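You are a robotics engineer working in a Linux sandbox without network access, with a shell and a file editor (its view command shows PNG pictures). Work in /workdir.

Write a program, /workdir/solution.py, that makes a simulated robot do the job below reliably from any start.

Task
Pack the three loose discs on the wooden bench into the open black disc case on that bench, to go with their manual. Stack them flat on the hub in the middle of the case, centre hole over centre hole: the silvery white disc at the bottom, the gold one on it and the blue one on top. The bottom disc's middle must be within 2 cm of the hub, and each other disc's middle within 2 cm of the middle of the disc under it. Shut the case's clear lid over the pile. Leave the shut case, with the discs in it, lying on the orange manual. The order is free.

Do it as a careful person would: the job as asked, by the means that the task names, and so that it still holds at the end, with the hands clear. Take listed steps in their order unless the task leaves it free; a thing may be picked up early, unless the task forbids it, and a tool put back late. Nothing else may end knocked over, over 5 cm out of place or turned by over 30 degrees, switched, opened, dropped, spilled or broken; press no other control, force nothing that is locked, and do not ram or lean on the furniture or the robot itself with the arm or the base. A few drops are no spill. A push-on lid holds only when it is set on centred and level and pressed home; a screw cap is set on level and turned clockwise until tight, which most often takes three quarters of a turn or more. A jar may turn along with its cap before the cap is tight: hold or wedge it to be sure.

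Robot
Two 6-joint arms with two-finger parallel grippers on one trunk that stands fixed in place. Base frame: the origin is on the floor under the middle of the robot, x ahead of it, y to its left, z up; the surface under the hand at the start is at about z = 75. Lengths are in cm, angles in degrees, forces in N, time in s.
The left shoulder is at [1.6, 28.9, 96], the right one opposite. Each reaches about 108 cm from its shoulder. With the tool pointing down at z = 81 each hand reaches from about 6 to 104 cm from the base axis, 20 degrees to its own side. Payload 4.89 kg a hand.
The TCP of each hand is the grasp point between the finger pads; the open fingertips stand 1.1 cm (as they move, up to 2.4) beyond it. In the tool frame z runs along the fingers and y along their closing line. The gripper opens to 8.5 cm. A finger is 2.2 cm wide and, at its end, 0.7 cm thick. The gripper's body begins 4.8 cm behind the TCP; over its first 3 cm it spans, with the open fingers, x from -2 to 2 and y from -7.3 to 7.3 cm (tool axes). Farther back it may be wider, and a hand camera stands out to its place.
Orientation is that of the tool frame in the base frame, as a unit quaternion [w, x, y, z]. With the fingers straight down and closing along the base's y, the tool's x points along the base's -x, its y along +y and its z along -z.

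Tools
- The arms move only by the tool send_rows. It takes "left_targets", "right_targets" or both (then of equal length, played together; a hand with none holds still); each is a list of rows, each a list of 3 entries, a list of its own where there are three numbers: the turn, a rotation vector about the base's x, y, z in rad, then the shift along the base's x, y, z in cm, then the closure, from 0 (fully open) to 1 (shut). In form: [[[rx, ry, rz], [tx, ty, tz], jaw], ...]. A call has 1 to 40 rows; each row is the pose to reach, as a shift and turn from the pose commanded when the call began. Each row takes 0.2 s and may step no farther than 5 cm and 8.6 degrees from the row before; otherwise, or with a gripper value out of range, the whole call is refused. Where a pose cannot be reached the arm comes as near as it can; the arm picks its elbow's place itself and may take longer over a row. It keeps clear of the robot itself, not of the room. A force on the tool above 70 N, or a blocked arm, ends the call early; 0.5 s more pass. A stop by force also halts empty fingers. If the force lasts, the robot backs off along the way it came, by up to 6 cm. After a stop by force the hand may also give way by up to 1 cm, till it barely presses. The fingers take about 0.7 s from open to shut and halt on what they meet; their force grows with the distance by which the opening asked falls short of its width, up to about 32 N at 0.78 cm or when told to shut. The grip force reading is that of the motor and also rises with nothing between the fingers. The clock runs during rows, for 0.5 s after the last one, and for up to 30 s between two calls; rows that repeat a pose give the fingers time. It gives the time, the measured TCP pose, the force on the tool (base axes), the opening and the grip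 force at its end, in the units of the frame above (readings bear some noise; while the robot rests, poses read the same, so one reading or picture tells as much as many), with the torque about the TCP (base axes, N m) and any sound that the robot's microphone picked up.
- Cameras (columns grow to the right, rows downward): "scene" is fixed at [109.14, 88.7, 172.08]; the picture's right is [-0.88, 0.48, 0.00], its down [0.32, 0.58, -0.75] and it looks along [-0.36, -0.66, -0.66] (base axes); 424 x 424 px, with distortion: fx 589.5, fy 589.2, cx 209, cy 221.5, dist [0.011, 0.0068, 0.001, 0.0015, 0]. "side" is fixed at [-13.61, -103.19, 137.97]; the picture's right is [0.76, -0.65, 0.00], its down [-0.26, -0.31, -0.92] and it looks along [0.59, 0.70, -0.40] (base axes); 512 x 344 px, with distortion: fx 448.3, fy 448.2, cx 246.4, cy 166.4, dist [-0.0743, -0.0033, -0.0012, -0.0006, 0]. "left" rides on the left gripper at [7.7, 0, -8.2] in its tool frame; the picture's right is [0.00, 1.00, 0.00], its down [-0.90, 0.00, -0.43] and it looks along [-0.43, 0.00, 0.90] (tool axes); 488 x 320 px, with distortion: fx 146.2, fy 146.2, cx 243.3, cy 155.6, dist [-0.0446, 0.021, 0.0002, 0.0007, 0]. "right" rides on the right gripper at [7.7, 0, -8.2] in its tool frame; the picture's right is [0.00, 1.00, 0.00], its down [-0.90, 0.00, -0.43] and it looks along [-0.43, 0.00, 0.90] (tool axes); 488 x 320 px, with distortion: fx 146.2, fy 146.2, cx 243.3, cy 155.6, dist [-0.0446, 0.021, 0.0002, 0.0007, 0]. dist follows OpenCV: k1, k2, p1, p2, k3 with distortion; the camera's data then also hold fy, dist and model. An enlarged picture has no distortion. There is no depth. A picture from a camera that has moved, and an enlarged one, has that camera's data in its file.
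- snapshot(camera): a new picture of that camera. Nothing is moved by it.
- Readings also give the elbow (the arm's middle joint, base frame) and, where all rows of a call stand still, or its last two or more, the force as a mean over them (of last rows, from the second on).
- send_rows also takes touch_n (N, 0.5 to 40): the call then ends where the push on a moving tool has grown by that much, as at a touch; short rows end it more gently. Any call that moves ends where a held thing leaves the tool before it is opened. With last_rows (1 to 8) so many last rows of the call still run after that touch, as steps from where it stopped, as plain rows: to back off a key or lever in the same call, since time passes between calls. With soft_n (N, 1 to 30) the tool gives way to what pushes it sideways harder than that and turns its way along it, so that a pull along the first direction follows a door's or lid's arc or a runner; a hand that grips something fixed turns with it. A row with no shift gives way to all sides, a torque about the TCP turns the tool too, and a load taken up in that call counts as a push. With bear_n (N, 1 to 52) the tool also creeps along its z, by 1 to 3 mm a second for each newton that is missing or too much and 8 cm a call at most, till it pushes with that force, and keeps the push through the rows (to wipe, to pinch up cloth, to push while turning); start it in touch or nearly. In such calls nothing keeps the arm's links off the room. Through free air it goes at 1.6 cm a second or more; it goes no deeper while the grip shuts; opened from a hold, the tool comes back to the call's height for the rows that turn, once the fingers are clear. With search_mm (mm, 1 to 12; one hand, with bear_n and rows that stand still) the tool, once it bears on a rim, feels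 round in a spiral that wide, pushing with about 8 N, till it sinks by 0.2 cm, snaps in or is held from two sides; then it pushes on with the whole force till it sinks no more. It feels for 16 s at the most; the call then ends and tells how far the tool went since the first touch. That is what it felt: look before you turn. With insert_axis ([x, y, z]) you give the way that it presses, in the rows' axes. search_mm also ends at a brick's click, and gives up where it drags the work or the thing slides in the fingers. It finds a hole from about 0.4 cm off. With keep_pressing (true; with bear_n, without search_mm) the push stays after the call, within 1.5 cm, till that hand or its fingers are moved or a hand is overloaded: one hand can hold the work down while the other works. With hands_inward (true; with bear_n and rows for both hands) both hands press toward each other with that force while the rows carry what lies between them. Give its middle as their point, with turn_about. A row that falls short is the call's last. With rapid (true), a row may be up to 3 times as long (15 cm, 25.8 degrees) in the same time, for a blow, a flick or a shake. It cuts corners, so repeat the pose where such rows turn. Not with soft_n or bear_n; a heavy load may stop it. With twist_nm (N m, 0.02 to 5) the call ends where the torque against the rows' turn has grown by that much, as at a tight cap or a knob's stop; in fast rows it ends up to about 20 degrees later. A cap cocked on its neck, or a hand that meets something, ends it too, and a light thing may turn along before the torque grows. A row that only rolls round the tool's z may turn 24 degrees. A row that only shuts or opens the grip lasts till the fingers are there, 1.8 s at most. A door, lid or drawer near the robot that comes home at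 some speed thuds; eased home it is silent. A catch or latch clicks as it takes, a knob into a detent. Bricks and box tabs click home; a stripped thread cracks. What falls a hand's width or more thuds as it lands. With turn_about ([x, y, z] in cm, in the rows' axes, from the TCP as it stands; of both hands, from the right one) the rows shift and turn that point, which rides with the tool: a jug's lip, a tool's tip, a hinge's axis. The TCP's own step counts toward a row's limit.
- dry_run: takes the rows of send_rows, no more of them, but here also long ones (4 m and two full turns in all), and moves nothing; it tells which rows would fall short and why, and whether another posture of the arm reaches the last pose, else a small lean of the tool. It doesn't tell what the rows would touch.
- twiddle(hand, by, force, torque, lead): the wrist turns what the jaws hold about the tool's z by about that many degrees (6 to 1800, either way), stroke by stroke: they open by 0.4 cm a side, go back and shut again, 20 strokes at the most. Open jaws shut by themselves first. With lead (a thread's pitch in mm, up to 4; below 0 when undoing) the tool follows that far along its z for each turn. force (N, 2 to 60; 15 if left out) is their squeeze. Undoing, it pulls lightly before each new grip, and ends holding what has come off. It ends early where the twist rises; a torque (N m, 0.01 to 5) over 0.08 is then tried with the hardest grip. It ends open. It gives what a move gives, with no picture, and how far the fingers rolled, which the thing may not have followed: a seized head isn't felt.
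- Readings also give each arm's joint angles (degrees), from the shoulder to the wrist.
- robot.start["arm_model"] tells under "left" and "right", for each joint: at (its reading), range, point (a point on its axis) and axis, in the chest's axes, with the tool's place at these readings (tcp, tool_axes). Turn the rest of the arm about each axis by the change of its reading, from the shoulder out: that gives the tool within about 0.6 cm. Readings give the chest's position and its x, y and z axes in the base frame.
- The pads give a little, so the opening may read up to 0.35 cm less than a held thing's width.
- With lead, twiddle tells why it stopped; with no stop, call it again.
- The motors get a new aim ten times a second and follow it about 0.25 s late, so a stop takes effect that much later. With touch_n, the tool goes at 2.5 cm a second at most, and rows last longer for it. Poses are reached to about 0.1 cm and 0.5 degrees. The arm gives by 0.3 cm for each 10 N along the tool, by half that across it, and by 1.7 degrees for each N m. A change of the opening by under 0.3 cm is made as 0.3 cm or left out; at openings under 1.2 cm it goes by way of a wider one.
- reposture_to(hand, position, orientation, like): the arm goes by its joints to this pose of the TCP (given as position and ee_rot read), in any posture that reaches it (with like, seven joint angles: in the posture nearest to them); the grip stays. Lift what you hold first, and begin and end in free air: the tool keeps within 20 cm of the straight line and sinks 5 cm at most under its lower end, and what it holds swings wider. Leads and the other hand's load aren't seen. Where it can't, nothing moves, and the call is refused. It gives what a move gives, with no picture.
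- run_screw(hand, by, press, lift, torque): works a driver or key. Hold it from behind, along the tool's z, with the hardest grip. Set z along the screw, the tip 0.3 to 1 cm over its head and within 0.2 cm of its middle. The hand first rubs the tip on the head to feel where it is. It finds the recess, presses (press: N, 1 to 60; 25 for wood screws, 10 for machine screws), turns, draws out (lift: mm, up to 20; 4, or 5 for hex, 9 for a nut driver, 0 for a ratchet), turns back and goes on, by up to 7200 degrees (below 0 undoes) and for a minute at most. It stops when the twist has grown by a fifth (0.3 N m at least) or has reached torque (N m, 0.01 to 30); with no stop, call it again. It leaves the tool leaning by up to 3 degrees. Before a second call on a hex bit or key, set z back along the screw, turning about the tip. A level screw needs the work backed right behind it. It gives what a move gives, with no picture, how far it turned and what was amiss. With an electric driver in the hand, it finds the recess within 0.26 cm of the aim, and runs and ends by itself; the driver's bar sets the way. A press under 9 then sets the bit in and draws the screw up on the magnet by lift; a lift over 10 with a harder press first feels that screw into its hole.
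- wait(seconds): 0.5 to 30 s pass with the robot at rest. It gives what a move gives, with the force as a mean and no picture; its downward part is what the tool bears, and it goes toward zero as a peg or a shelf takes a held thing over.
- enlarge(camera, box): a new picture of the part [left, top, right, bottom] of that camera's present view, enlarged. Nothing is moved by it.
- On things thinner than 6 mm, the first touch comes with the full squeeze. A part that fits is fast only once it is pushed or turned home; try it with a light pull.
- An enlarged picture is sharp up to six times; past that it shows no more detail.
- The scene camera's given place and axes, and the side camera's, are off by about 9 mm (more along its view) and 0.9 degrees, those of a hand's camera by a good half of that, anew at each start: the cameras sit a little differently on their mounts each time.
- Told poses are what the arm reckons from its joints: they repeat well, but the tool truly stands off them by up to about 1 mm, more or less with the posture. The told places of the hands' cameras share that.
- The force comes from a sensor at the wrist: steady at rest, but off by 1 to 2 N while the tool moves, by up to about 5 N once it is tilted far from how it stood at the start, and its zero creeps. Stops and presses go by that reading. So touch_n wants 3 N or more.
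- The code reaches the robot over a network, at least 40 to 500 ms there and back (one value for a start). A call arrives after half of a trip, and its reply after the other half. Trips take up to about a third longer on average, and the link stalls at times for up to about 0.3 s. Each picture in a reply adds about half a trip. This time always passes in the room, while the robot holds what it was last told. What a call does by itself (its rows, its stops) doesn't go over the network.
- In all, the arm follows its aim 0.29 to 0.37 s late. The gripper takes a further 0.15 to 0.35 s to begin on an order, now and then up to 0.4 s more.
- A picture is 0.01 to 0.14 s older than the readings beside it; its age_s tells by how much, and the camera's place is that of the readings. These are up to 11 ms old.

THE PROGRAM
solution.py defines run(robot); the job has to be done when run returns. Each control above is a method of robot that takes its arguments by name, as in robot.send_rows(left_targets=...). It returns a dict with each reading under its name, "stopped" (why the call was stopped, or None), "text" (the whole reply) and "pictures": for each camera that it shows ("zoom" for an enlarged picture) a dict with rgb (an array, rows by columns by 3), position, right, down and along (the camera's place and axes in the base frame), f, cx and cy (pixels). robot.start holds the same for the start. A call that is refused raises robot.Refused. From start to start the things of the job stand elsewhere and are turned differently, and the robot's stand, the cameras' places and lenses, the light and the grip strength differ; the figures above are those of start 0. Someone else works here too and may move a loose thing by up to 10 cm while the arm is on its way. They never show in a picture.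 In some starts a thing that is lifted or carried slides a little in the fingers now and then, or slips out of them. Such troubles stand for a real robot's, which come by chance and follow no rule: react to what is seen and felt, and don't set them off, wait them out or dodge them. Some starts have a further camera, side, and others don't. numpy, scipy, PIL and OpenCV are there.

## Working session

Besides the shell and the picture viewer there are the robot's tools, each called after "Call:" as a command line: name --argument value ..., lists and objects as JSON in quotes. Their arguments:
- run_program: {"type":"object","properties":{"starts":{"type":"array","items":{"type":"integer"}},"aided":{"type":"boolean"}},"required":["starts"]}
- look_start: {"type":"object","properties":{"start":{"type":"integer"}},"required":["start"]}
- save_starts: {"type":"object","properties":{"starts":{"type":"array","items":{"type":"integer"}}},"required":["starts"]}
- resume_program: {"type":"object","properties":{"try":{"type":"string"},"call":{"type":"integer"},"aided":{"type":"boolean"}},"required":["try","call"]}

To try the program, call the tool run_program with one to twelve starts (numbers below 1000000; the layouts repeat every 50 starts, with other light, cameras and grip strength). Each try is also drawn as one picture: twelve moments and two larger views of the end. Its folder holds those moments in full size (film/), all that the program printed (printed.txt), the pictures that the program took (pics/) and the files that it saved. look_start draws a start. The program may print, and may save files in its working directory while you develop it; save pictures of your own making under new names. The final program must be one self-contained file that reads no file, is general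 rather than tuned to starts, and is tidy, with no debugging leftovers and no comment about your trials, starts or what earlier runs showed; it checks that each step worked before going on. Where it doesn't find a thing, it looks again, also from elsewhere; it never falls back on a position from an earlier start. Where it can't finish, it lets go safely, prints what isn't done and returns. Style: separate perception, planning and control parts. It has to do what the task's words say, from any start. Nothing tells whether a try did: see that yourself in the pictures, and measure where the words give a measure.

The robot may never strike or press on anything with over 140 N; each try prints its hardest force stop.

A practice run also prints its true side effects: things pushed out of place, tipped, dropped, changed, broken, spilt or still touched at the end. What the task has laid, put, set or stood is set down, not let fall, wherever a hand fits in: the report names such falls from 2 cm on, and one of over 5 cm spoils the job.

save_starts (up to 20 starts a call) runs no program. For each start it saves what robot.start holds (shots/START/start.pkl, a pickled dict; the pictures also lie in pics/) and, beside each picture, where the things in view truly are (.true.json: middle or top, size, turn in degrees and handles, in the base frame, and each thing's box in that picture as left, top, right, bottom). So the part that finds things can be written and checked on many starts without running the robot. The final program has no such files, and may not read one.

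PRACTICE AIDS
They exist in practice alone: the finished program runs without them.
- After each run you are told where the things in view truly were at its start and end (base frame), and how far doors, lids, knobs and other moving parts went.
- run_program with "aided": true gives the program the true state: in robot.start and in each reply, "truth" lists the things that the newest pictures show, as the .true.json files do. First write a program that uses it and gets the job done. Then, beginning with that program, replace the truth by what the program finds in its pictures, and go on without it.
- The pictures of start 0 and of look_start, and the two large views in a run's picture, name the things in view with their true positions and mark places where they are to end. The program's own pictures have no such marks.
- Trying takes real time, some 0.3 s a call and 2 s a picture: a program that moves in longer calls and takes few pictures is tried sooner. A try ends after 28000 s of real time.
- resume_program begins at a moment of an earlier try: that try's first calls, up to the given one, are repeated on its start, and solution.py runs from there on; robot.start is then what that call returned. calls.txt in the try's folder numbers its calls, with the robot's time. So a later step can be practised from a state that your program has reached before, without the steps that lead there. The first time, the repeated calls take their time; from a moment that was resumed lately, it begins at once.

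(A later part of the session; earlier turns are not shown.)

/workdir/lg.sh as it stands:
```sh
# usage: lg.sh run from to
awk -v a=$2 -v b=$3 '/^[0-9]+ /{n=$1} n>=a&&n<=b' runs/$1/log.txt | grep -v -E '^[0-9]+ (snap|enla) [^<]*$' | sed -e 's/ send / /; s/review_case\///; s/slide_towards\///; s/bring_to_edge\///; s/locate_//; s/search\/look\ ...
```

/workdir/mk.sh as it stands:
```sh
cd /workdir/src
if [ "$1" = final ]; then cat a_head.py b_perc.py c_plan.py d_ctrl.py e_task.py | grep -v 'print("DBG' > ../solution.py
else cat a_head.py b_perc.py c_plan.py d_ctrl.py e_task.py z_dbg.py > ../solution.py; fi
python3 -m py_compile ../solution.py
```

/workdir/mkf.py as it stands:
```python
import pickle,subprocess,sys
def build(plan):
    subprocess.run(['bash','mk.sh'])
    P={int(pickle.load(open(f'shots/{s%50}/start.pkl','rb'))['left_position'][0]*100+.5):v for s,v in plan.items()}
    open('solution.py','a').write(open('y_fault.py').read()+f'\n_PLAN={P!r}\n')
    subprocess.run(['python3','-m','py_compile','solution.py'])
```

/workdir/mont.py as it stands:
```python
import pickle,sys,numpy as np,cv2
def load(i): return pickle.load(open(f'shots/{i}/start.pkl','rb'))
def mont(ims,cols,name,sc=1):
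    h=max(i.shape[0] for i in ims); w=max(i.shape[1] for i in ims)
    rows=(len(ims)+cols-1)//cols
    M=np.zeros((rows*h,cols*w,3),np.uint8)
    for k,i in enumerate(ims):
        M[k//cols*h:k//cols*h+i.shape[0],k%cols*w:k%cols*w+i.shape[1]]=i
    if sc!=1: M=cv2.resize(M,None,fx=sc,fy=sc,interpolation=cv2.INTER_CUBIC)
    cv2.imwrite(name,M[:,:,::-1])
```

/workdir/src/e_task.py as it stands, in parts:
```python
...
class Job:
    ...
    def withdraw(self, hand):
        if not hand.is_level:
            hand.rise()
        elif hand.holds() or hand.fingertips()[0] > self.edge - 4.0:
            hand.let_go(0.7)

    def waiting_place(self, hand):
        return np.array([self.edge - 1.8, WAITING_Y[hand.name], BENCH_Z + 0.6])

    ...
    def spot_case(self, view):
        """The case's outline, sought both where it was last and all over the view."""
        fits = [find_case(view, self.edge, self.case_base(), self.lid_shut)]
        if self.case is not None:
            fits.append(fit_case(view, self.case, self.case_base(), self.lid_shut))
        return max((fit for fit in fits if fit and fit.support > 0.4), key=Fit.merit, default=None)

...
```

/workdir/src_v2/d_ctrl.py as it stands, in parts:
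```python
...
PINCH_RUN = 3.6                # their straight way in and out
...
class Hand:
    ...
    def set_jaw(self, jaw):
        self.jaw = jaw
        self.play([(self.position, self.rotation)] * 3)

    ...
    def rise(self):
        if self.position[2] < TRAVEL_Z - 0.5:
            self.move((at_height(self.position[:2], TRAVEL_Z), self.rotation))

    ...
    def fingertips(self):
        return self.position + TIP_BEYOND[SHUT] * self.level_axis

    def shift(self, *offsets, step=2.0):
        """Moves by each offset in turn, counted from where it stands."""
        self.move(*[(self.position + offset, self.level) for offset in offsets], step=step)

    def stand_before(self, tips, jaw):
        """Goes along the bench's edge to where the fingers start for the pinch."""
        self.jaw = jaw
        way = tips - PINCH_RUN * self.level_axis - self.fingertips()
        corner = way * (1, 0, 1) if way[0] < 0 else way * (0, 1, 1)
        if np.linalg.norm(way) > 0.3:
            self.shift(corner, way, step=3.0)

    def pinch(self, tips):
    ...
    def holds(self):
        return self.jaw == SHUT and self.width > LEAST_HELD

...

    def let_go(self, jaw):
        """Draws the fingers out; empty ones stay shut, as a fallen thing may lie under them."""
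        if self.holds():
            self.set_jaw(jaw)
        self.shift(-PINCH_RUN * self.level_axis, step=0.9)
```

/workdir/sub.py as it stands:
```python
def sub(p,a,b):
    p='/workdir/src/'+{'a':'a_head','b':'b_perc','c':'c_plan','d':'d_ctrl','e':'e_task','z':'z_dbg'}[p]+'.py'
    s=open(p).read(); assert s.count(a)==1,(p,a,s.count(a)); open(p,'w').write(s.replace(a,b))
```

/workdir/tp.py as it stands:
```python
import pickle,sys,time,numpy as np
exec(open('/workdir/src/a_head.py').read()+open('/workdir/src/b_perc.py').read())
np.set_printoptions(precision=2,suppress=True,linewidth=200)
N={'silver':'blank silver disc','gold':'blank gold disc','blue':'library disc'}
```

Call:
run_program --starts '[26,27,28]' --aided true

```text
start 26: the program ran to its end; ended at 435 s after 260 calls; force stops 0; side effects: none; picture: runs/019_start26/film.png
truly, at the start (base frame, cm): blank silver disc middle [76.8, 9.9, 75.1], turned -83.0 degrees; silver disc case top [68.6, -12.0, 75.4], turned 12.0 degrees; blank gold disc middle [69.6, 29.1, 75.1], turned 29.0 degrees; library disc middle [75.4, 48.9, 75.1], turned -37.0 degrees; silver disc case lid middle [60.9, -13.1, 82.6], turned to 100.0 degrees (shut 0.0, open 120.0); silver disc case middle [68.1, -12.1, 75.4], turned 7.0 degrees; manual middle [65.7, -45.0, 75.8], turned -90.0 degrees; rechargeable battery middle [91.0, -32.5, 75.7], turned -85.0 degrees; high a piano key middle [93.2, -17.9, 78.0], turned to -0.0 degrees (shut 0.0, open 4.0); high b piano key middle [93.8, -20.2, 78.0], turned to -0.0 degrees (shut 0.0, open 4.0); top c piano key middle [94.2, -22.3, 78.0], turned to -0.0 degrees (shut 0.0, open 4.0); high g piano key middle [93.2, -15.7, 78.0], turned to -0.0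 degrees (shut 0.0, open 4.0)
truly, at the end (base frame, cm): blank silver disc middle [68.4, -15.0, 75.5], turned -79.0 degrees; silver disc case top [68.4, -15.0, 75.4], turned -180.0 degrees; blank gold disc middle [68.4, -15.1, 75.6], turned 28.0 degrees; library disc middle [68.4, -15.2, 75.7], turned -38.0 degrees; silver disc case lid middle [68.1, -15.0, 75.9], turned to -0.0 degrees (shut 0.0, open 120.0); silver disc case middle [68.9, -15.1, 75.4], turned 175.0 degrees; manual middle [65.7, -45.0, 75.8], turned -90.0 degrees; high d piano key middle [93.2, -9.2, 78.0], turned to -0.0 degrees (shut 0.0, open 4.0); high g piano key middle [93.2, -15.7, 78.0], turned to -0.0 degrees (shut 0.0, open 4.0); high e piano key middle [93.8, -11.5, 78.0], turned to -0.0 degrees (shut 0.0, open 4.0); high a piano key middle [93.2, -17.9, 78.0], turned to -0.0 degrees (shut 0.0, open 4.0); high f piano key middle [93.8, -13.4, 78.0], turned to -0.0 degrees (shut 0.0, open 4.0); high c piano key middle [93.8, -6.9, 78.0], turned to -0.0 degrees (shut 0.0, open 4.0); low a piano key middle [93.2, -2.7, 78.0], turned to -0.0 degrees (shut 0.0, open 4.0); low b piano key middle [93.8, -5.0, 78.0], turned to -0.0 degrees (shut 0.0, open 4.0); high b piano key middle [93.8, -20.2, 78.0], turned to -0.0 degrees (shut 0.0, open 4.0)
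truly, parts that move: silver disc case lid turns from 0 (shut) to 120 (open) degrees: 100 at the start, -0 to 101 on the way, -0 at the end; high a piano key turns from 0 (shut) to 4 (open) degrees: -0 at the start, -0 to -0 on the way, -0 at the end; high b piano key turns from 0 (shut) to 4 (open) degrees: -0 at the start, -0 to -0 on the way, -0 at the end; top c piano key turns from 0 (shut) to 4 (open) degrees: -0 at the start, -0 to -0 on the way, -0 at the end; high g piano key turns from 0 (shut) to 4 (open) degrees: -0 at the start, -0 to -0 on the way, -0 at the end; tape play key slides from 0 (shut) to 4 (open) mm: -0 at the start, -0 to -0 on the way, -0 at the end; tape rewind key slides from 0 (shut) to 4 (open) mm: -0 at the start, -0 to -0 on the way, -0 at the end; tape stop key slides from 0 (shut) to 4 (open) mm: -0 at the start, -0 to -0 on the way, -0 at the end
Setback: INJECTED drop | Setback: INJECTED drop | Setback: INJECTED drop | Setback: INJECTED drop | Setback: INJECTED drop | The discs are in the shut case, which lies on the manual. real 356

start 27: the program ran to its end; ended at 364 s after 189 calls; force stops 0; side effects: none; picture: runs/019_start27/film.png
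truly, at the start (base frame, cm): blank silver disc middle [59.7, 3.7, 75.1], turned -159.0 degrees; silver disc case top [68.0, -12.8, 75.4], turned -82.0 degrees; blank gold disc middle [63.9, 25.3, 75.1], turned -92.0 degrees; library disc middle [57.0, 41.1, 75.1], turned -98.0 degrees; silver disc case lid middle [67.6, -5.1, 82.6], turned to 100.0 degrees (shut 0.0, open 120.0); silver disc case middle [68.0, -12.3, 75.4], turned -87.0 degrees; manual middle [55.7, -45.0, 75.8], turned -90.0 degrees; tape volume knob middle [78.5, 18.3, 77.9], turned to 135.0 degrees (shut 0.0, open 270.0); tape stop key middle [81.3, 19.3, 80.2], slid to -0.0 (shut 0.0, open 0.4); tape play key middle [81.3, 23.5, 80.2], slid to -0.0 (shut 0.0, open 0.4); tape rewind key middle [81.3, 27.7, 80.2], slid to -0.0 (shut 0.0, open 0.4); main fader middle [81.7, 37.8, 80.2], slid to 0.0 (shut 0.0, open 6.0); low c piano key middle [83.8, 8.4, 78.0], turned to -0.0 degrees (shut 0.0, open 4.0); low d piano key middle [83.2, 6.1, 78.0], turned to -0.0 degrees (shut 0.0, open 4.0); tape player lid middle [88.8, 23.5, 80.1], turned to -0.0 degrees (shut 0.0, open 90.0)
truly, at the end (base frame, cm): blank silver disc middle [58.4, -15.3, 75.5], turned -161.0 degrees; silver disc case top [58.4, -15.3, 75.4], turned -174.0 degrees; blank gold disc middle [58.4, -15.3, 75.6], turned -80.0 degrees; library disc middle [54.4, -5.8, 75.6], turned -99.0 degrees; silver disc case lid middle [66.1, -15.1, 82.6], turned to 100.3 degrees (shut 0.0, open 120.0); silver disc case middle [58.9, -15.3, 75.4], turned -179.0 degrees; manual middle [55.7, -45.0, 75.8], turned -90.0 degrees; high g piano key middle [83.2, -15.7, 78.0], turned to -0.0 degrees (shut 0.0, open 4.0); high a piano key middle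 [83.2, -17.9, 78.0], turned to -0.0 degrees (shut 0.0, open 4.0); high f piano key middle [83.8, -13.4, 78.0], turned to -0.0 degrees (shut 0.0, open 4.0); high d piano key middle [83.2, -9.2, 78.0], turned to -0.0 degrees (shut 0.0, open 4.0); high e piano key middle [83.8, -11.5, 78.0], turned to -0.0 degrees (shut 0.0, open 4.0); high b piano key middle [83.8, -20.2, 78.0], turned to -0.0 degrees (shut 0.0, open 4.0); top c piano key middle [84.2, -22.3, 78.0], turned to -0.0 degrees (shut 0.0, open 4.0); high c piano key middle [83.8, -6.9, 78.0], turned to -0.0 degrees (shut 0.0, open 4.0); low b piano key middle [83.8, -5.0, 78.0], turned to -0.0 degrees (shut 0.0, open 4.0)
truly, parts that move: silver disc case lid turns from 0 (shut) to 120 (open) degrees: 100 at the start, 100 to 100.3 on the way, 100.3 at the end; tape volume knob turns from 0 (shut) to 270 (open) degrees: 135 at the start, 135 to 135 on the way, 135 at the end; tape stop key slides from 0 (shut) to 4 (open) mm: -0 at the start, -0 to -0 on the way, -0 at the end; tape play key slides from 0 (shut) to 4 (open) mm: -0 at the start, -0 to -0 on the way, -0 at the end; tape rewind key slides from 0 (shut) to 4 (open) mm: -0 at the start, -0 to -0 on the way, -0 at the end; main fader slides from 0 (shut) to 60 (open) mm: 0 at the start, 0 to 0 on the way, 0 at the end; low c piano key turns from 0 (shut) to 4 (open) degrees: -0 at the start, -0 to -0 on the way, -0 at the end; low d piano key turns from 0 (shut) to 4 (open) degrees: -0 at the start, -0 to -0 on the way, -0 at the end
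Setback: INJECTED drop | Setback: INJECTED drop | Setback: the right hand didn't get there (out of reach) | Setback: the right hand didn't get there (out of reach) | Setback: the right hand didn't get there (out of reach) | Setback: the right hand didn't get there (out of reach) | Setback: the right hand didn't get there (out of reach) | Setback: the right hand didn't get there (out of reach) | Setback: the right hand didn't get there (out of reach) | Not done: the blue disc isn't packed; the lid isn't shut; the case isn't laid on the manual. real 281

start 28: the program ran to its end; ended at 388 s after 226 calls; force stops 0; side effects: none; picture: runs/019_start28/film.png
truly, at the start (base frame, cm): blank silver disc middle [62.8, 5.1, 75.1], turned -77.0 degrees; silver disc case top [61.5, -13.6, 75.4], turned 113.0 degrees; blank gold disc middle [69.0, 23.2, 75.1], turned 32.0 degrees; library disc middle [67.2, 50.9, 75.1], turned 143.0 degrees; silver disc case lid middle [64.0, -21.0, 82.6], turned to 100.0 degrees (shut 0.0, open 120.0); silver disc case middle [61.7, -14.1, 75.4], turned 108.0 degrees; manual middle [55.7, -45.0, 75.8], turned -90.0 degrees; top c piano key middle [84.2, -22.3, 78.0], turned to -0.0 degrees (shut 0.0, open 4.0); high b piano key middle [83.8, -20.2, 78.0], turned to -0.0 degrees (shut 0.0, open 4.0); rechargeable battery middle [81.0, -32.5, 75.7], turned -85.0 degrees; high a piano key middle [83.2, -17.9, 78.0], turned to -0.0 degrees (shut 0.0, open 4.0); high g piano key middle [83.2, -15.7, 78.0], turned to -0.0 degrees (shut 0.0, open 4.0); high a sharp piano key middle [86.6, -19.0, 78.6], turned to -0.0 degrees (shut 0.0, open 4.0); high g sharp piano key middle [86.6, -16.8, 78.6], turned to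 -0.0 degrees (shut 0.0, open 4.0); rechargeable battery middle [85.0, -32.5, 75.7], turned -97.0 degrees; high f piano key middle [83.8, -13.4, 78.0], turned to -0.0 degrees (shut 0.0, open 4.0)
truly, at the end (base frame, cm): blank silver disc middle [58.3, -14.8, 75.5], turned -79.0 degrees; silver disc case top [58.3, -14.8, 75.4], turned -177.0 degrees; blank gold disc middle [58.3, -14.9, 75.6], turned 32.0 degrees; library disc middle [58.4, -14.8, 75.7], turned 142.0 degrees; silver disc case lid middle [58.0, -14.8, 75.9], turned to -0.0 degrees (shut 0.0, open 120.0); silver disc case middle [58.8, -14.9, 75.4], turned 178.0 degrees; manual middle [55.7, -45.0, 75.8], turned -90.0 degrees; high d piano key middle [83.2, -9.2, 78.0], turned to -0.0 degrees (shut 0.0, open 4.0); high g piano key middle [83.2, -15.7, 78.0], turned to -0.0 degrees (shut 0.0, open 4.0); high e piano key middle [83.8, -11.5, 78.0], turned to -0.0 degrees (shut 0.0, open 4.0); high a piano key middle [83.2, -17.9, 78.0], turned to -0.0 degrees (shut 0.0, open 4.0); high f piano key middle [83.8, -13.4, 78.0], turned to -0.0 degrees (shut 0.0, open 4.0); high c piano key middle [83.8, -6.9, 78.0], turned to -0.0 degrees (shut 0.0, open 4.0); low a piano key middle [83.2, -2.7, 78.0], turned to -0.0 degrees (shut 0.0, open 4.0); low b piano key middle [83.8, -5.0, 78.0], turned to -0.0 degrees (shut 0.0, open 4.0); high b piano key middle [83.8, -20.2, 78.0], turned to -0.0 degrees (shut 0.0, open 4.0)
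truly, parts that move: silver disc case lid turns from 0 (shut) to 120 (open) degrees: 100 at the start, -0 to 100 on the way, -0 at the end; top c piano key turns from 0 (shut) to 4 (open) degrees: -0 at the start, -0 to -0 on the way, -0 at the end; high b piano key turns from 0 (shut) to 4 (open) degrees: -0 at the start, -0 to -0 on the way, -0 at the end; high a piano key turns from 0 (shut) to 4 (open) degrees: -0 at the start, -0 to -0 on the way, -0 at the end; high g piano key turns from 0 (shut) to 4 (open) degrees: -0 at the start, -0 to -0 on the way, -0 at the end; high a sharp piano key turns from 0 (shut) to 4 (open) degrees: -0 at the start, -0 to -0 on the way, -0 at the end; high g sharp piano key turns from 0 (shut) to 4 (open) degrees: -0 at the start, -0 to -0 on the way, -0 at the end; high f piano key turns from 0 (shut) to 4 (open) degrees: -0 at the start, -0 to -0 on the way, -0 at the end
Setback: the case seems to have moved | Setback: INJECTED drop | Setback: INJECTED drop | The discs are in the shut case, which lies on the manual. real 318
```

```bash
cd /workdir; for r in 019_start27 019_start28; do grep -E '<[SGBC] |Setback' runs/$r/log.txt | sed -e 's/ send / /; s/pack\/bring_to_edge\///; s/slide_towards\///; s/descend_to_touch/dtt/' | grep -B1 -A3 INJECT | cut -c1-190; echo; done; tail -42 runs/019_start27/log.txt | grep -v -E '^[0-9]+ (snap|enla) [^<]*$' | sed -e 's/ send / /' | head -24 | cut -c1-190; bash lg.sh 019_start27 140 162
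```

```text
86 pack/carry_disc/carry/set_jaw t166 r n3 p[48.41,-7.89,76.69] F[-1.3,1.1,-3.9] w2.39 <S ([54.2,-6.3,75.7],-159.0,6)>
## Setback: INJECTED drop
94 pack/seat/press_disc/touch/dtt t180 l n8 p[54.12,-6.32,77.01] F[-0.1,-0.8,1.3] w8.51 TOUCH <S ([54.2,-6.3,75.9],-159.0,0)>
96 pack/seat/drag t188 l n33 p[58.44,-15.39,76.99] F[-0.3,0.8,3.8] w8.51 <S ([58.0,-13.9,75.8],-161.0,0)> <C ([58.8,-15.3,75.4],-179.0,0)>
97 review_case/locate_case/search/look/fly t191 l n10 p[61.32,-14.04,94.83] F[-0.7,-0.6,0.5] w8.51 <S ([58.0,-13.9,75.8],-161.0,1)>
--
179 pack/carry_disc/carry/set_jaw t349 r n3 p[48.69,-7.49,76.64] F[-1.6,1.0,-4.3] w2.39 <B ([54.4,-5.8,75.6],-99.0,5)>
## Setback: INJECTED drop
## Setback: the right hand didn't get there (out of reach)
## Setback: the right hand didn't get there (out of reach)
## Setback: the right hand didn't get there (out of reach)

84 pack/carry_disc/carry/set_jaw t144 r n3 p[48.36,-5.17,76.61] F[0.4,-1.5,-2.9] w2.4 <S ([54.0,-3.5,75.5],-79.0,5)>
## Setback: INJECTED drop
95 pack/carry_disc/pinch/set_jaw t159 r n3 p[48.28,-5.31,75.95] F[0.0,-3.5,-2.7] w0.12 <S ([54.0,-3.5,76.0],-79.0,0)>
96 pack/carry_disc/carry/carry/shift t161 r n4 p[48.26,-5.29,76.64] F[0.5,-2.6,-4.0] w0.12 <S ([54.0,-3.5,76.7],-79.0,0)>
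97 pack/carry_disc/locate_case/search/look/fly t163 l n8 p[61.21,-14.03,94.99] F[-0.2,0.0,0.3] w8.52 <S ([54.0,-3.5,76.6],-79.0,0)>
--
145 pack/carry_disc/carry/set_jaw t242 r n3 p[47.5,-7.65,76.72] F[0.5,-2.8,-2.7] w2.4 <G ([53.2,-5.9,75.7],33.0,6)>
## Setback: INJECTED drop
153 pack/seat/press_disc/touch/dtt t254 l n8 p[53.15,-5.82,77.06] F[0.1,0.0,1.8] w8.52 TOUCH <G ([53.2,-5.9,75.9],33.0,0)>
155 pack/seat/drag t262 l n36 p[58.58,-15.38,77.0] F[-0.9,0.9,4.2] w8.52 <S ([58.2,-14.8,75.5],-79.0,0)> <G ([58.2,-14.2,75.8],33.0,0)> <C ([58.7,-14.8,75.4],178.0,0)>
163 pack/seat/drag t274 l n7 p[58.36,-15.2,76.86] F[0.0,0.1,0.1] w8.52 <G ([58.2,-14.9,75.6],32.0,0)>

159 pack/bring_to_edge/slide_towards/slide_disc/drag t306 l n15 p[54.44,36.23,77.45] F[0.6,1.6,6.1] w3.47 <B ([55.1,37.8,75.1],-98.0,0)>
160 pack/bring_to_edge/locate_disc/search/look/fly t309 l n10 p[57.13,35.65,94.79] F[-0.3,-0.3,0.0] w8.51
162 pack/bring_to_edge/slide_towards/slide_disc/press_disc/fly t311 l n6 p[55.07,38.04,94.99] F[0.1,-0.7,0.0] w3.44
163 pack/bring_to_edge/slide_towards/slide_disc/press_disc/touch/sink t314 l n7 p[55.04,38.05,78.56] F[-0.2,-0.5,0.8] w3.44
164 pack/bring_to_edge/slide_towards/slide_disc/press_disc/touch/descend_to_touch t316 l n8 p[55.02,38.06,77.46] F[-0.3,-0.1,0.8] w3.44 TOUCH
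## DBG confirm b 0.43 0.43 0.05 0.08
166 pack/bring_to_edge/slide_towards/slide_disc/drag t319 l n9 p[54.23,35.7,77.46] F[0.3,1.0,5.3] w3.44 <B ([54.4,36.3,75.1],-99.0,0)>
167 pack/bring_to_edge/locate_disc/search/look/fly t322 l n10 p[57.08,35.68,94.75] F[-0.7,-1.1,0.0] w8.48
169 pack/carry_disc/stand_before/shift t327 r n21 p[46.11,32.02,75.18] F[-1.7,0.4,-3.8] w2.09
170 pack/carry_disc/locate_disc/search/look/fly t329 l n6 p[57.31,36.31,95.01] F[-0.5,-0.6,-0.2] w8.48
172 pack/carry_disc/pinch/shift t332 r n7 p[48.7,34.65,75.14] F[-2.1,0.6,-3.9] w2.09
173 pack/carry_disc/pinch/set_jaw t334 r n3 p[48.7,34.65,75.15] F[-1.9,0.8,-3.8] w0.13
174 pack/carry_disc/carry/carry/shift t336 r n5 p[48.67,34.62,76.65] F[-1.9,0.8,-4.6] w0.13 <B ([54.4,36.3,76.6],-98.0,0)>
175 pack/carry_disc/locate_case/search/look/fly t341 l n18 p[61.86,-15.24,95.0] F[-0.4,0.0,0.2] w8.48
## DBG case -6.19 0.98 -0.06 [ 58.82 -15.24] 1.78
178 pack/carry_disc/carry/carry/shift t347 r n24 p[48.7,-7.5,76.64] F[-1.7,1.6,-4.3] w0.13 <B ([54.4,-5.8,76.6],-99.0,0)>
179 pack/carry_disc/carry/set_jaw t349 r n3 p[48.69,-7.49,76.64] F[-1.6,1.0,-4.3] w2.39 <B ([54.4,-5.8,75.6],-99.0,5)>
180 pack/carry_disc/carry/shift t351 r n5 p[46.17,-10.09,76.64] F[-1.1,0.6,-4.3] w2.39
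181 pack/carry_disc/carry/set_jaw t353 r n3 p[46.17,-10.08,76.64] F[-1.3,0.8,-4.3] w0.0
## Setback: INJECTED drop
182 clear_hands/withdraw/let_go/shift t355 r n7 p[43.59,-12.61,76.63] F[-0.8,1.1,-3.8] w0.0
183 review_case/presser/use/park/stand_before/shift t357 r n6 p[43.61,-19.28,75.79] F[-1.3,0.8,-3.4] w0.0
## Setback: the right hand didn't get there (out of reach)
184 review_case/presser/use/park/stand_before/shift t358 r n4 p[43.61,-19.25,75.79] F[-1.3,1.0,-3.4] w0.0
140 presser/use/park/stand_before/shift t271 r n4 p[45.7,-20.79,75.62] w1.67
## DBG case 10.21 0.79 -0.07 [ 58.78 -15.24] -178.31
## DBG seat [-3.96  0.  ] (np.float64(0.07182037465134265), 0.9895833333333334)
143 pack/seat/press_disc/fly t275 l n6 p[54.45,-15.38,95.06] w8.51
144 pack/seat/press_disc/touch/sink t277 l n7 p[54.4,-15.4,78.02] w8.51
145 pack/seat/press_disc/touch/dtt t279 l n8 p[54.43,-15.4,77.02] w8.51 TOUCH
## DBG confirm g 0.38 0.40 0.09 0.16
147 pack/seat/drag t284 l n18 p[59.26,-15.19,76.87] w8.51 <S ([58.4,-15.3,75.5],-161)> <G ([58.4,-15.3,75.6],-80)> <C ([58.9,-15.3,75.4],-179)>
148 case/look t287 l n10 p[61.74,-15.25,94.98] w8.51
## DBG case -6.06 0.98 -0.06 [ 58.81 -15.24] 1.74
## DBG seat [-0.  0.] (np.float64(0.03652725897090117), 1.0)
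## DBG case 6.06 1.00 -0.06 [ 58.81 -15.24] -178.26
153 pack/disc/look t294 l n20 p[59.9,41.18,95.02] w8.51
155 pack/slide_disc/press_disc/fly t297 l n6 p[57.25,41.5,94.99] w3.44
156 pack/slide_disc/press_disc/touch/sink t300 l n7 p[57.19,41.51,78.51] w3.44
157 pack/slide_disc/press_disc/touch/dtt t302 l n8 p[57.2,41.51,77.46] w3.44 TOUCH
## DBG confirm b 0.44 0.45 0.03 0.07
159 pack/slide_disc/drag t306 l n15 p[54.44,36.23,77.45] w3.47 <B ([55.1,37.8,75.1],-98)>
160 pack/disc/look t309 l n10 p[57.13,35.65,94.79] w8.51
162 pack/slide_disc/press_disc/fly t311 l n6 p[55.07,38.04,94.99] w3.44
```

```bash
cd /workdir; python3 - <<'E'
from sub import sub
sub('d','''        corner = way * (1, 0, 1) if way[0] < 0 else way * (0, 1, 1)
        if np.linalg.norm(way) > 0.3:
            self.shift(corner, way, step=3.0)
''','''        if np.linalg.norm(way) > 0.3:
            self.shift((min(way[0], 0.0), 0.0, way[2]), way, step=3.0)
''')
sub('d','''    def let_go(self, jaw):
        """Draws the fingers out; empty ones stay shut, as a fallen thing may lie under them."""
        if self.holds():
            self.set_jaw(jaw)
        self.shift(-PINCH_RUN * self.level_axis, step=0.9)
''','''    def draw_back(self, run):
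        self.shift(-run * self.level_axis, step=0.9)

    def let_go(self, jaw):
        if self.holds():
            self.set_jaw(jaw)
        self.draw_back(PINCH_RUN)
''')
sub('e','''        if not hand.is_level:
            hand.rise()
        elif hand.holds() or hand.fingertips()[0] > self.edge - 4.0:
            hand.let_go(0.7)
''','''        """Empty fingers are drawn back shut, as a fallen thing may lie under them."""
        if not hand.is_level:
            hand.rise()
        elif hand.holds():
            hand.let_go(0.7)
        else:
            inside = (hand.fingertips() - self.waiting_place(hand))[0] / hand.level_axis[0]
            if inside + PINCH_RUN > 0.5:
                hand.draw_back(inside + PINCH_RUN)
''')
E
grep -n "def shift" -A4 src/d_ctrl.py
python3 - <<'E'
from mkf import build
build({27:dict(right=[8.0,None,9.5,None,11.5,None],nopinch=1,stop=1,rounds=24),
       29:dict(right=[20.0,3.0,None,(9.0,0.6),None,1.0],left=[2.0]),
       30:dict(right=[14.0,None,None,7.3],left=[20.0,8.0])})
E
```

```text
183:    def shift(self, *offsets, step=2.0):
184-        """Moves by each offset in turn, counted from where it stands."""
185-        self.move(*[(self.position + offset, self.level) for offset in offsets], step=step)
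186-
187-    def stand_before(self, tips, jaw):
```

Call:
run_program --starts '[27,29,30]' --aided true

```text
start 27: the program ran to its end; ended at 430 s after 223 calls; force stops 0; side effects: none; picture: runs/020_start27/film.png
truly, at the start (base frame, cm): blank silver disc middle [59.7, 3.7, 75.1], turned -159.0 degrees; silver disc case top [68.0, -12.8, 75.4], turned -82.0 degrees; blank gold disc middle [63.9, 25.3, 75.1], turned -92.0 degrees; library disc middle [57.0, 41.1, 75.1], turned -98.0 degrees; silver disc case lid middle [67.6, -5.1, 82.6], turned to 100.0 degrees (shut 0.0, open 120.0); silver disc case middle [68.0, -12.3, 75.4], turned -87.0 degrees; manual middle [55.7, -45.0, 75.8], turned -90.0 degrees; tape volume knob middle [78.5, 18.3, 77.9], turned to 135.0 degrees (shut 0.0, open 270.0); tape stop key middle [81.3, 19.3, 80.2], slid to -0.0 (shut 0.0, open 0.4); tape play key middle [81.3, 23.5, 80.2], slid to -0.0 (shut 0.0, open 0.4); tape rewind key middle [81.3, 27.7, 80.2], slid to -0.0 (shut 0.0, open 0.4); main fader middle [81.7, 37.8, 80.2], slid to 0.0 (shut 0.0, open 6.0); low c piano key middle [83.8, 8.4, 78.0], turned to -0.0 degrees (shut 0.0, open 4.0); low d piano key middle [83.2, 6.1, 78.0], turned to -0.0 degrees (shut 0.0, open 4.0); tape player lid middle [88.8, 23.5, 80.1], turned to -0.0 degrees (shut 0.0, open 90.0)
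truly, at the end (base frame, cm): blank silver disc middle [57.8, -14.2, 75.5], turned -158.0 degrees; silver disc case top [57.8, -14.2, 75.4], turned -175.0 degrees; blank gold disc middle [57.8, -14.2, 75.6], turned -91.0 degrees; library disc middle [57.8, -14.0, 75.7], turned -99.0 degrees; silver disc case lid middle [57.5, -14.2, 75.9], turned to -0.0 degrees (shut 0.0, open 120.0); silver disc case middle [58.3, -14.2, 75.4], turned 180.0 degrees; manual middle [55.7, -45.0, 75.8], turned -90.0 degrees; high d piano key middle [83.2, -9.2, 78.0], turned to -0.0 degrees (shut 0.0, open 4.0); high g piano key middle [83.2, -15.7, 78.0], turned to -0.0 degrees (shut 0.0, open 4.0); high e piano key middle [83.8, -11.5, 78.0], turned to -0.0 degrees (shut 0.0, open 4.0); high f piano key middle [83.8, -13.4, 78.0], turned to -0.0 degrees (shut 0.0, open 4.0); high a piano key middle [83.2, -17.9, 78.0], turned to -0.0 degrees (shut 0.0, open 4.0); high c piano key middle [83.8, -6.9, 78.0], turned to -0.0 degrees (shut 0.0, open 4.0); low a piano key middle [83.2, -2.7, 78.0], turned to -0.0 degrees (shut 0.0, open 4.0); low b piano key middle [83.8, -5.0, 78.0], turned to -0.0 degrees (shut 0.0, open 4.0); low g piano key middle [83.2, -0.5, 78.0], turned to -0.0 degrees (shut 0.0, open 4.0)
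truly, parts that move: silver disc case lid turns from 0 (shut) to 120 (open) degrees: 100 at the start, -0 to 101 on the way, -0 at the end; tape volume knob turns from 0 (shut) to 270 (open) degrees: 135 at the start, 135 to 135 on the way, 135 at the end; tape stop key slides from 0 (shut) to 4 (open) mm: -0 at the start, -0 to -0 on the way, -0 at the end; tape play key slides from 0 (shut) to 4 (open) mm: -0 at the start, -0 to -0 on the way, -0 at the end; tape rewind key slides from 0 (shut) to 4 (open) mm: -0 at the start, -0 to -0 on the way, -0 at the end; main fader slides from 0 (shut) to 60 (open) mm: 0 at the start, 0 to 0 on the way, 0 at the end; low c piano key turns from 0 (shut) to 4 (open) degrees: -0 at the start, -0 to -0 on the way, -0 at the end; low d piano key turns from 0 (shut) to 4 (open) degrees: -0 at the start, -0 to -0 on the way, -0 at the end
Setback: INJECTED drop | Setback: INJECTED drop | The discs are in the shut case, which lies on the manual. real 386

start 29: the program ran to its end; ended at 282 s after 142 calls; force stops 0; side effects: none; picture: runs/020_start29/film.png
truly, at the start (base frame, cm): blank silver disc middle [63.7, 5.3, 75.1], turned 138.0 degrees; silver disc case top [62.1, -16.1, 75.4], turned 92.0 degrees; blank gold disc middle [69.3, 23.5, 75.1], turned -61.0 degrees; library disc middle [73.5, 49.4, 75.1], turned 27.0 degrees; silver disc case lid middle [61.7, -23.8, 82.6], turned to 100.0 degrees (shut 0.0, open 120.0); silver disc case middle [62.1, -16.6, 75.4], turned 87.0 degrees; manual middle [60.7, -45.0, 75.8], turned -90.0 degrees; tape volume knob middle [83.5, 18.3, 77.9], turned to 135.0 degrees (shut 0.0, open 270.0); tape stop key middle [86.3, 19.3, 80.2], slid to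 -0.0 (shut 0.0, open 0.4); high a piano key middle [88.2, -17.9, 78.0], turned to -0.0 degrees (shut 0.0, open 4.0); high b piano key middle [88.8, -20.2, 78.0], turned to -0.0 degrees (shut 0.0, open 4.0); high g piano key middle [88.2, -15.7, 78.0], turned to -0.0 degrees (shut 0.0, open 4.0); tape play key middle [86.3, 23.5, 80.2], slid to -0.0 (shut 0.0, open 0.4); top c piano key middle [89.2, -22.3, 78.0], turned to -0.0 degrees (shut 0.0, open 4.0); rechargeable battery middle [86.0, -32.5, 75.7], turned -85.0 degrees; high f piano key middle [88.8, -13.4, 78.0], turned to -0.0 degrees (shut 0.0, open 4.0)
truly, at the end (base frame, cm): blank silver disc middle [58.8, -10.9, 75.9], turned 148.0 degrees; silver disc case top [62.7, -14.2, 75.4], turned -180.0 degrees; blank gold disc middle [69.3, 23.5, 75.1], turned -61.0 degrees; library disc middle [73.5, 49.4, 75.1], turned 27.0 degrees; silver disc case lid middle [70.3, -14.8, 82.6], turned to 100.1 degrees (shut 0.0, open 120.0); silver disc case middle [63.2, -14.2, 75.4], turned 175.0 degrees; manual middle [60.7, -45.0, 75.8], turned -90.0 degrees; high a piano key middle [88.2, -17.9, 78.0], turned to -0.0 degrees (shut 0.0, open 4.0); high g piano key middle [88.2, -15.7, 78.0], turned to -0.0 degrees (shut 0.0, open 4.0); high b piano key middle [88.8, -20.2, 78.0], turned to -0.0 degrees (shut 0.0, open 4.0); high f piano key middle [88.8, -13.4, 78.0], turned to -0.0 degrees (shut 0.0, open 4.0); high e piano key middle [88.8, -11.5, 78.0], turned to -0.0 degrees (shut 0.0, open 4.0); high d piano key middle [88.2, -9.2, 78.0], turned to -0.0 degrees (shut 0.0, open 4.0); top c piano key middle [89.2, -22.3, 78.0], turned to -0.0 degrees (shut 0.0, open 4.0); high c piano key middle [88.8, -6.9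, 78.0], turned to -0.0 degrees (shut 0.0, open 4.0); high g sharp piano key middle [91.6, -16.8, 78.6], turned to -0.0 degrees (shut 0.0, open 4.0)
truly, parts that move: silver disc case lid turns from 0 (shut) to 120 (open) degrees: 100 at the start, 100 to 100.1 on the way, 100.1 at the end; tape volume knob turns from 0 (shut) to 270 (open) degrees: 135 at the start, 135 to 135 on the way, 135 at the end; tape stop key slides from 0 (shut) to 4 (open) mm: -0 at the start, -0 to -0 on the way, -0 at the end; high a piano key turns from 0 (shut) to 4 (open) degrees: -0 at the start, -0 to -0 on the way, -0 at the end; high b piano key turns from 0 (shut) to 4 (open) degrees: -0 at the start, -0 to -0 on the way, -0 at the end; high g piano key turns from 0 (shut) to 4 (open) degrees: -0 at the start, -0 to -0 on the way, -0 at the end; tape play key slides from 0 (shut) to 4 (open) mm: -0 at the start, -0 to -0 on the way, -0 at the end; top c piano key turns from 0 (shut) to 4 (open) degrees: -0 at the start, -0 to -0 on the way, -0 at the end
Setback: INJECTED drop | Setback: INJECTED drop | Setback: it isn't clear how the case lies | Setback: it isn't clear how the case lies | Setback: it isn't clear how the case lies | Setback: it isn't clear how the case lies | Setback: it isn't clear how the case lies | Setback: it isn't clear how the case lies | Not done: the silver disc isn't packed; the gold disc isn't packed; the blue disc isn't packed; the lid isn't shut; the case isn't laid on the manual. real 216

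start 30: the program ran to its end; ended at 705 s after 324 calls; force stops 0; side effects: none; picture: runs/020_start30/film.png
truly, at the start (base frame, cm): blank silver disc middle [62.5, 6.3, 75.1], turned 73.0 degrees; silver disc case top [73.5, -18.5, 75.4], turned 100.0 degrees; blank gold disc middle [69.2, 21.9, 75.1], turned -99.0 degrees; library disc middle [65.9, 40.4, 75.1], turned 141.0 degrees; silver disc case lid middle [74.3, -26.2, 82.6], turned to 100.0 degrees (shut 0.0, open 120.0); silver disc case middle [73.6, -19.0, 75.4], turned 95.0 degrees; manual middle [60.7, -50.0, 75.8], turned -90.0 degrees; high b piano key middle [88.8, -25.2, 78.0], turned to -0.0 degrees (shut 0.0, open 4.0); top c piano key middle [89.2, -27.3, 78.0], turned to -0.0 degrees (shut 0.0, open 4.0); high a piano key middle [88.2, -22.9, 78.0], turned to -0.0 degrees (shut 0.0, open 4.0); rechargeable battery middle [86.0, -37.5, 75.7], turned -85.0 degrees; high g piano key middle [88.2, -20.7, 78.0], turned to -0.0 degrees (shut 0.0, open 4.0); tape volume knob middle [83.5, 13.3, 77.9], turned to 135.0 degrees (shut 0.0, open 270.0); high a sharp piano key middle [91.6, -24.0, 78.6], turned to -0.0 degrees (shut 0.0, open 4.0); tape stop key middle [86.3, 14.3, 80.2], slid to -0.0 (shut 0.0, open 0.4); high f piano key middle [88.8, -18.4, 78.0], turned to -0.0 degrees (shut 0.0, open 4.0)
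truly, at the end (base frame, cm): blank silver disc middle [59.9, -50.0, 77.1], turned 87.0 degrees; silver disc case top [59.9, -50.0, 77.0], turned -175.0 degrees; blank gold disc middle [59.9, -50.0, 77.2], turned -96.0 degrees; library disc middle [60.0, -50.0, 77.3], turned 153.0 degrees; silver disc case lid middle [59.7, -50.0, 77.5], turned to -0.0 degrees (shut 0.0, open 120.0); silver disc case middle [60.4, -50.0, 77.0], turned 180.0 degrees; manual middle [60.7, -50.0, 75.8], turned -90.0 degrees; rechargeable battery middle [86.0, -37.5, 75.7], turned -85.0 degrees; battery charger middle [89.7, -46.0, 76.4], turned -90.0 degrees; tape volume knob middle [83.5, 13.3, 77.9], turned to 135.0 degrees (shut 0.0, open 270.0); trinket dish middle [90.0, -57.0, 76.2], turned -90.0 degrees; rechargeable battery middle [90.0, -37.5, 75.7], turned -97.0 degrees; tape stop key middle [86.3, 14.3, 80.2], slid to -0.0 (shut 0.0, open 0.4); tape play key middle [86.3, 18.5, 80.2], slid to -0.0 (shut 0.0, open 0.4); metronome arm middle [99.0, -57.5, 88.5], turned to 0.0 degrees (shut 0.0, open 35.0); tape rewind key middle [86.3, 22.7, 80.2], slid to -0.0 (shut 0.0, open 0.4)
truly, parts that move: silver disc case lid turns from 0 (shut) to 120 (open) degrees: 100 at the start, -0 to 100.4 on the way, -0 at the end; high b piano key turns from 0 (shut) to 4 (open) degrees: -0 at the start, -0 to -0 on the way, -0 at the end; top c piano key turns from 0 (shut) to 4 (open) degrees: -0 at the start, -0 to -0 on the way, -0 at the end; high a piano key turns from 0 (shut) to 4 (open) degrees: -0 at the start, -0 to -0 on the way, -0 at the end; high g piano key turns from 0 (shut) to 4 (open) degrees: -0 at the start, -0 to -0 on the way, -0 at the end; tape volume knob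 turns from 0 (shut) to 270 (open) degrees: 135 at the start, 135 to 135 on the way, 135 at the end; high a sharp piano key turns from 0 (shut) to 4 (open) degrees: -0 at the start, -0 to -0 on the way, -0 at the end; tape stop key slides from 0 (shut) to 4 (open) mm: -0 at the start, -0 to -0 on the way, -0 at the end
Setback: INJECTED drop | Setback: INJECTED drop | Setback: INJECTED drop | Setback: INJECTED drop | The discs are in the shut case, which lies on the manual. real 578
```

```bash
cd /workdir; awk '/INJECTED/{c++} c==2' runs/020_start29/log.txt | head -30 | cut -c1-170; ls runs/020_start29/pics | tail -12; cat t5.py | head -40
```

```text
## Setback: INJECTED drop
89 send review_case/presser/use/park/stand_before/shift t187 r n5 p[50.52,-20.87,75.53] F[-0.8,2.0,2.2] w0.0
90 snap review_case/locate_case/search/look/snapshot
91 enla review_case/locate_case/close_up
## DBG case -1.39 0.66 -0.06 [ 63.16 -14.16] 175.87
92 send review_case/locate_case/look/fly t192 l n14 p[64.21,-11.35,94.97] F[0.5,0.1,-0.5] w8.5
93 snap review_case/locate_case/look/snapshot
94 enla review_case/locate_case/close_up
## DBG case -0.03 0.66 -0.06 [ 63.12 -14.19] 175.76
95 send review_case/locate_case/look/fly t198 l n22 p[64.08,-16.96,95.01] F[0.7,0.7,0.1] w8.5
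96 snap review_case/locate_case/look/snapshot
97 enla review_case/locate_case/close_up
## DBG case 0.34 0.70 -0.04 [ 63.18 -14.19] 175.86
## Setback: it isn't clear how the case lies
98 send review_case/locate_case/search/look/fly t203 l n14 p[66.17,-14.15,95.03] F[0.2,-0.2,-0.1] w8.5
99 snap review_case/locate_case/search/look/snapshot
100 enla review_case/locate_case/close_up
## DBG case -1.40 0.67 -0.07 [ 63.18 -14.19] 175.84
101 send review_case/locate_case/look/fly t208 l n14 p[64.23,-11.39,94.96] F[0.6,-0.1,0.1] w8.5
102 snap review_case/locate_case/look/snapshot
103 enla review_case/locate_case/close_up
## DBG case -0.10 0.67 -0.06 [ 63.11 -14.19] 175.75
104 send review_case/locate_case/look/fly t215 l n22 p[64.15,-17.03,94.98] F[0.2,0.8,0.4] w8.5
105 snap review_case/locate_case/look/snapshot
106 enla review_case/locate_case/close_up
## DBG case 0.18 0.70 -0.04 [ 63.21 -14.18] 175.86
## Setback: it isn't clear how the case lies
107 send review_case/locate_case/search/look/fly t220 l n14 p[66.13,-14.14,95.06] F[0.0,0.6,0.3] w8.5
108 snap review_case/locate_case/search/look/snapshot
109 enla review_case/locate_case/close_up
164_left.json
164_left.png
165_zoom.json
165_zoom.png
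167_left.json
167_left.png
168_zoom.json
168_zoom.png
171_left.json
171_left.png
172_zoom.json
172_zoom.png
from tp import *
import json,cv2,glob
from mont import mont
def loadpic(path):
    d=json.load(open(path[:-4]+'.json')); d={k:(np.array(v) if isinstance(v,list) else v) for k,v in d.items()}; d['rgb']=cv2.imread(path)[:,:,::-1].copy(); return d
def draw(v,fit,sc=1):
    im=cv2.resize(v.rgb.astype(np.uint8),None,fx=sc,fy=sc,interpolation=cv2.INTER_CUBIC)
    c,r,_=v.project(fit.points)
    for a,b in zip(c,r): cv2.circle(im,(int((a+.5)*sc),int((b+.5)*sc)),2,(255,0,0),-1)
    return im
if __name__=='__main__':
    ims=[]
    for run,n,c in (('013_start107',104,(63.1,-14.2)),('013_start102',112,(63.1,-14.2))):
        for f in sorted(glob.glob(f'runs/{run}/pics/*.png')):
            k=int(f.split('/')[-1][:3])
            if n<=k<=n+2:
                v=View(loadpic(f),np.zeros(6)); fit=fit_case(v,Shape(np.array(c),180,CASE_HALF),75.)
                print(f,fit.support,fit.growth,fit.shape.centre,fit.shape.yaw)
                if 'zoom' in f: ims.append(cv2.resize(draw(v,fit),(500,500)))
                else: ims.append(draw(v,fit,3)[60:560,480:980])
    mont(ims[:4],4,'m.png')
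```

View /workdir/runs/020_start29/pics/165_zoom.png

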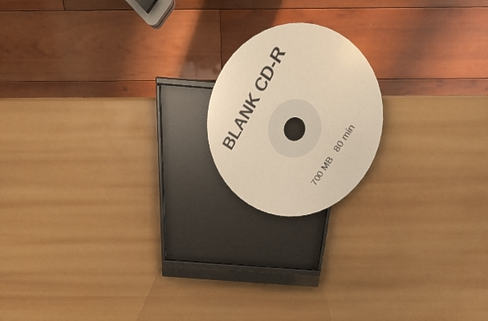

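```bash
cd /workdir; python3 - <<'E'
from sub import sub
sub('e','''            if self.case is not None:
                evidence += np.cos(np.radians(fit.shape.yaw - self.case.yaw))
''','''            if self.case is not None:       # it will hardly have turned round unseen
                evidence += 4.0 * np.cos(np.radians(fit.shape.yaw - self.case.yaw))
''')
from mkf import build
build({29:dict(right=[20.0,3.0,None,(9.0,0.6),None,1.0],left=[2.0]),
       31:dict(right=[(2.0,0.7),(5.0,-0.7),(0.5,-0.7)],left=[7.0]),
       32:dict(right=[(6.0,0.5),(3.5,0.0),(6.5,-0.5)],left=[12.0])})
E
```

```text
(no output)
```

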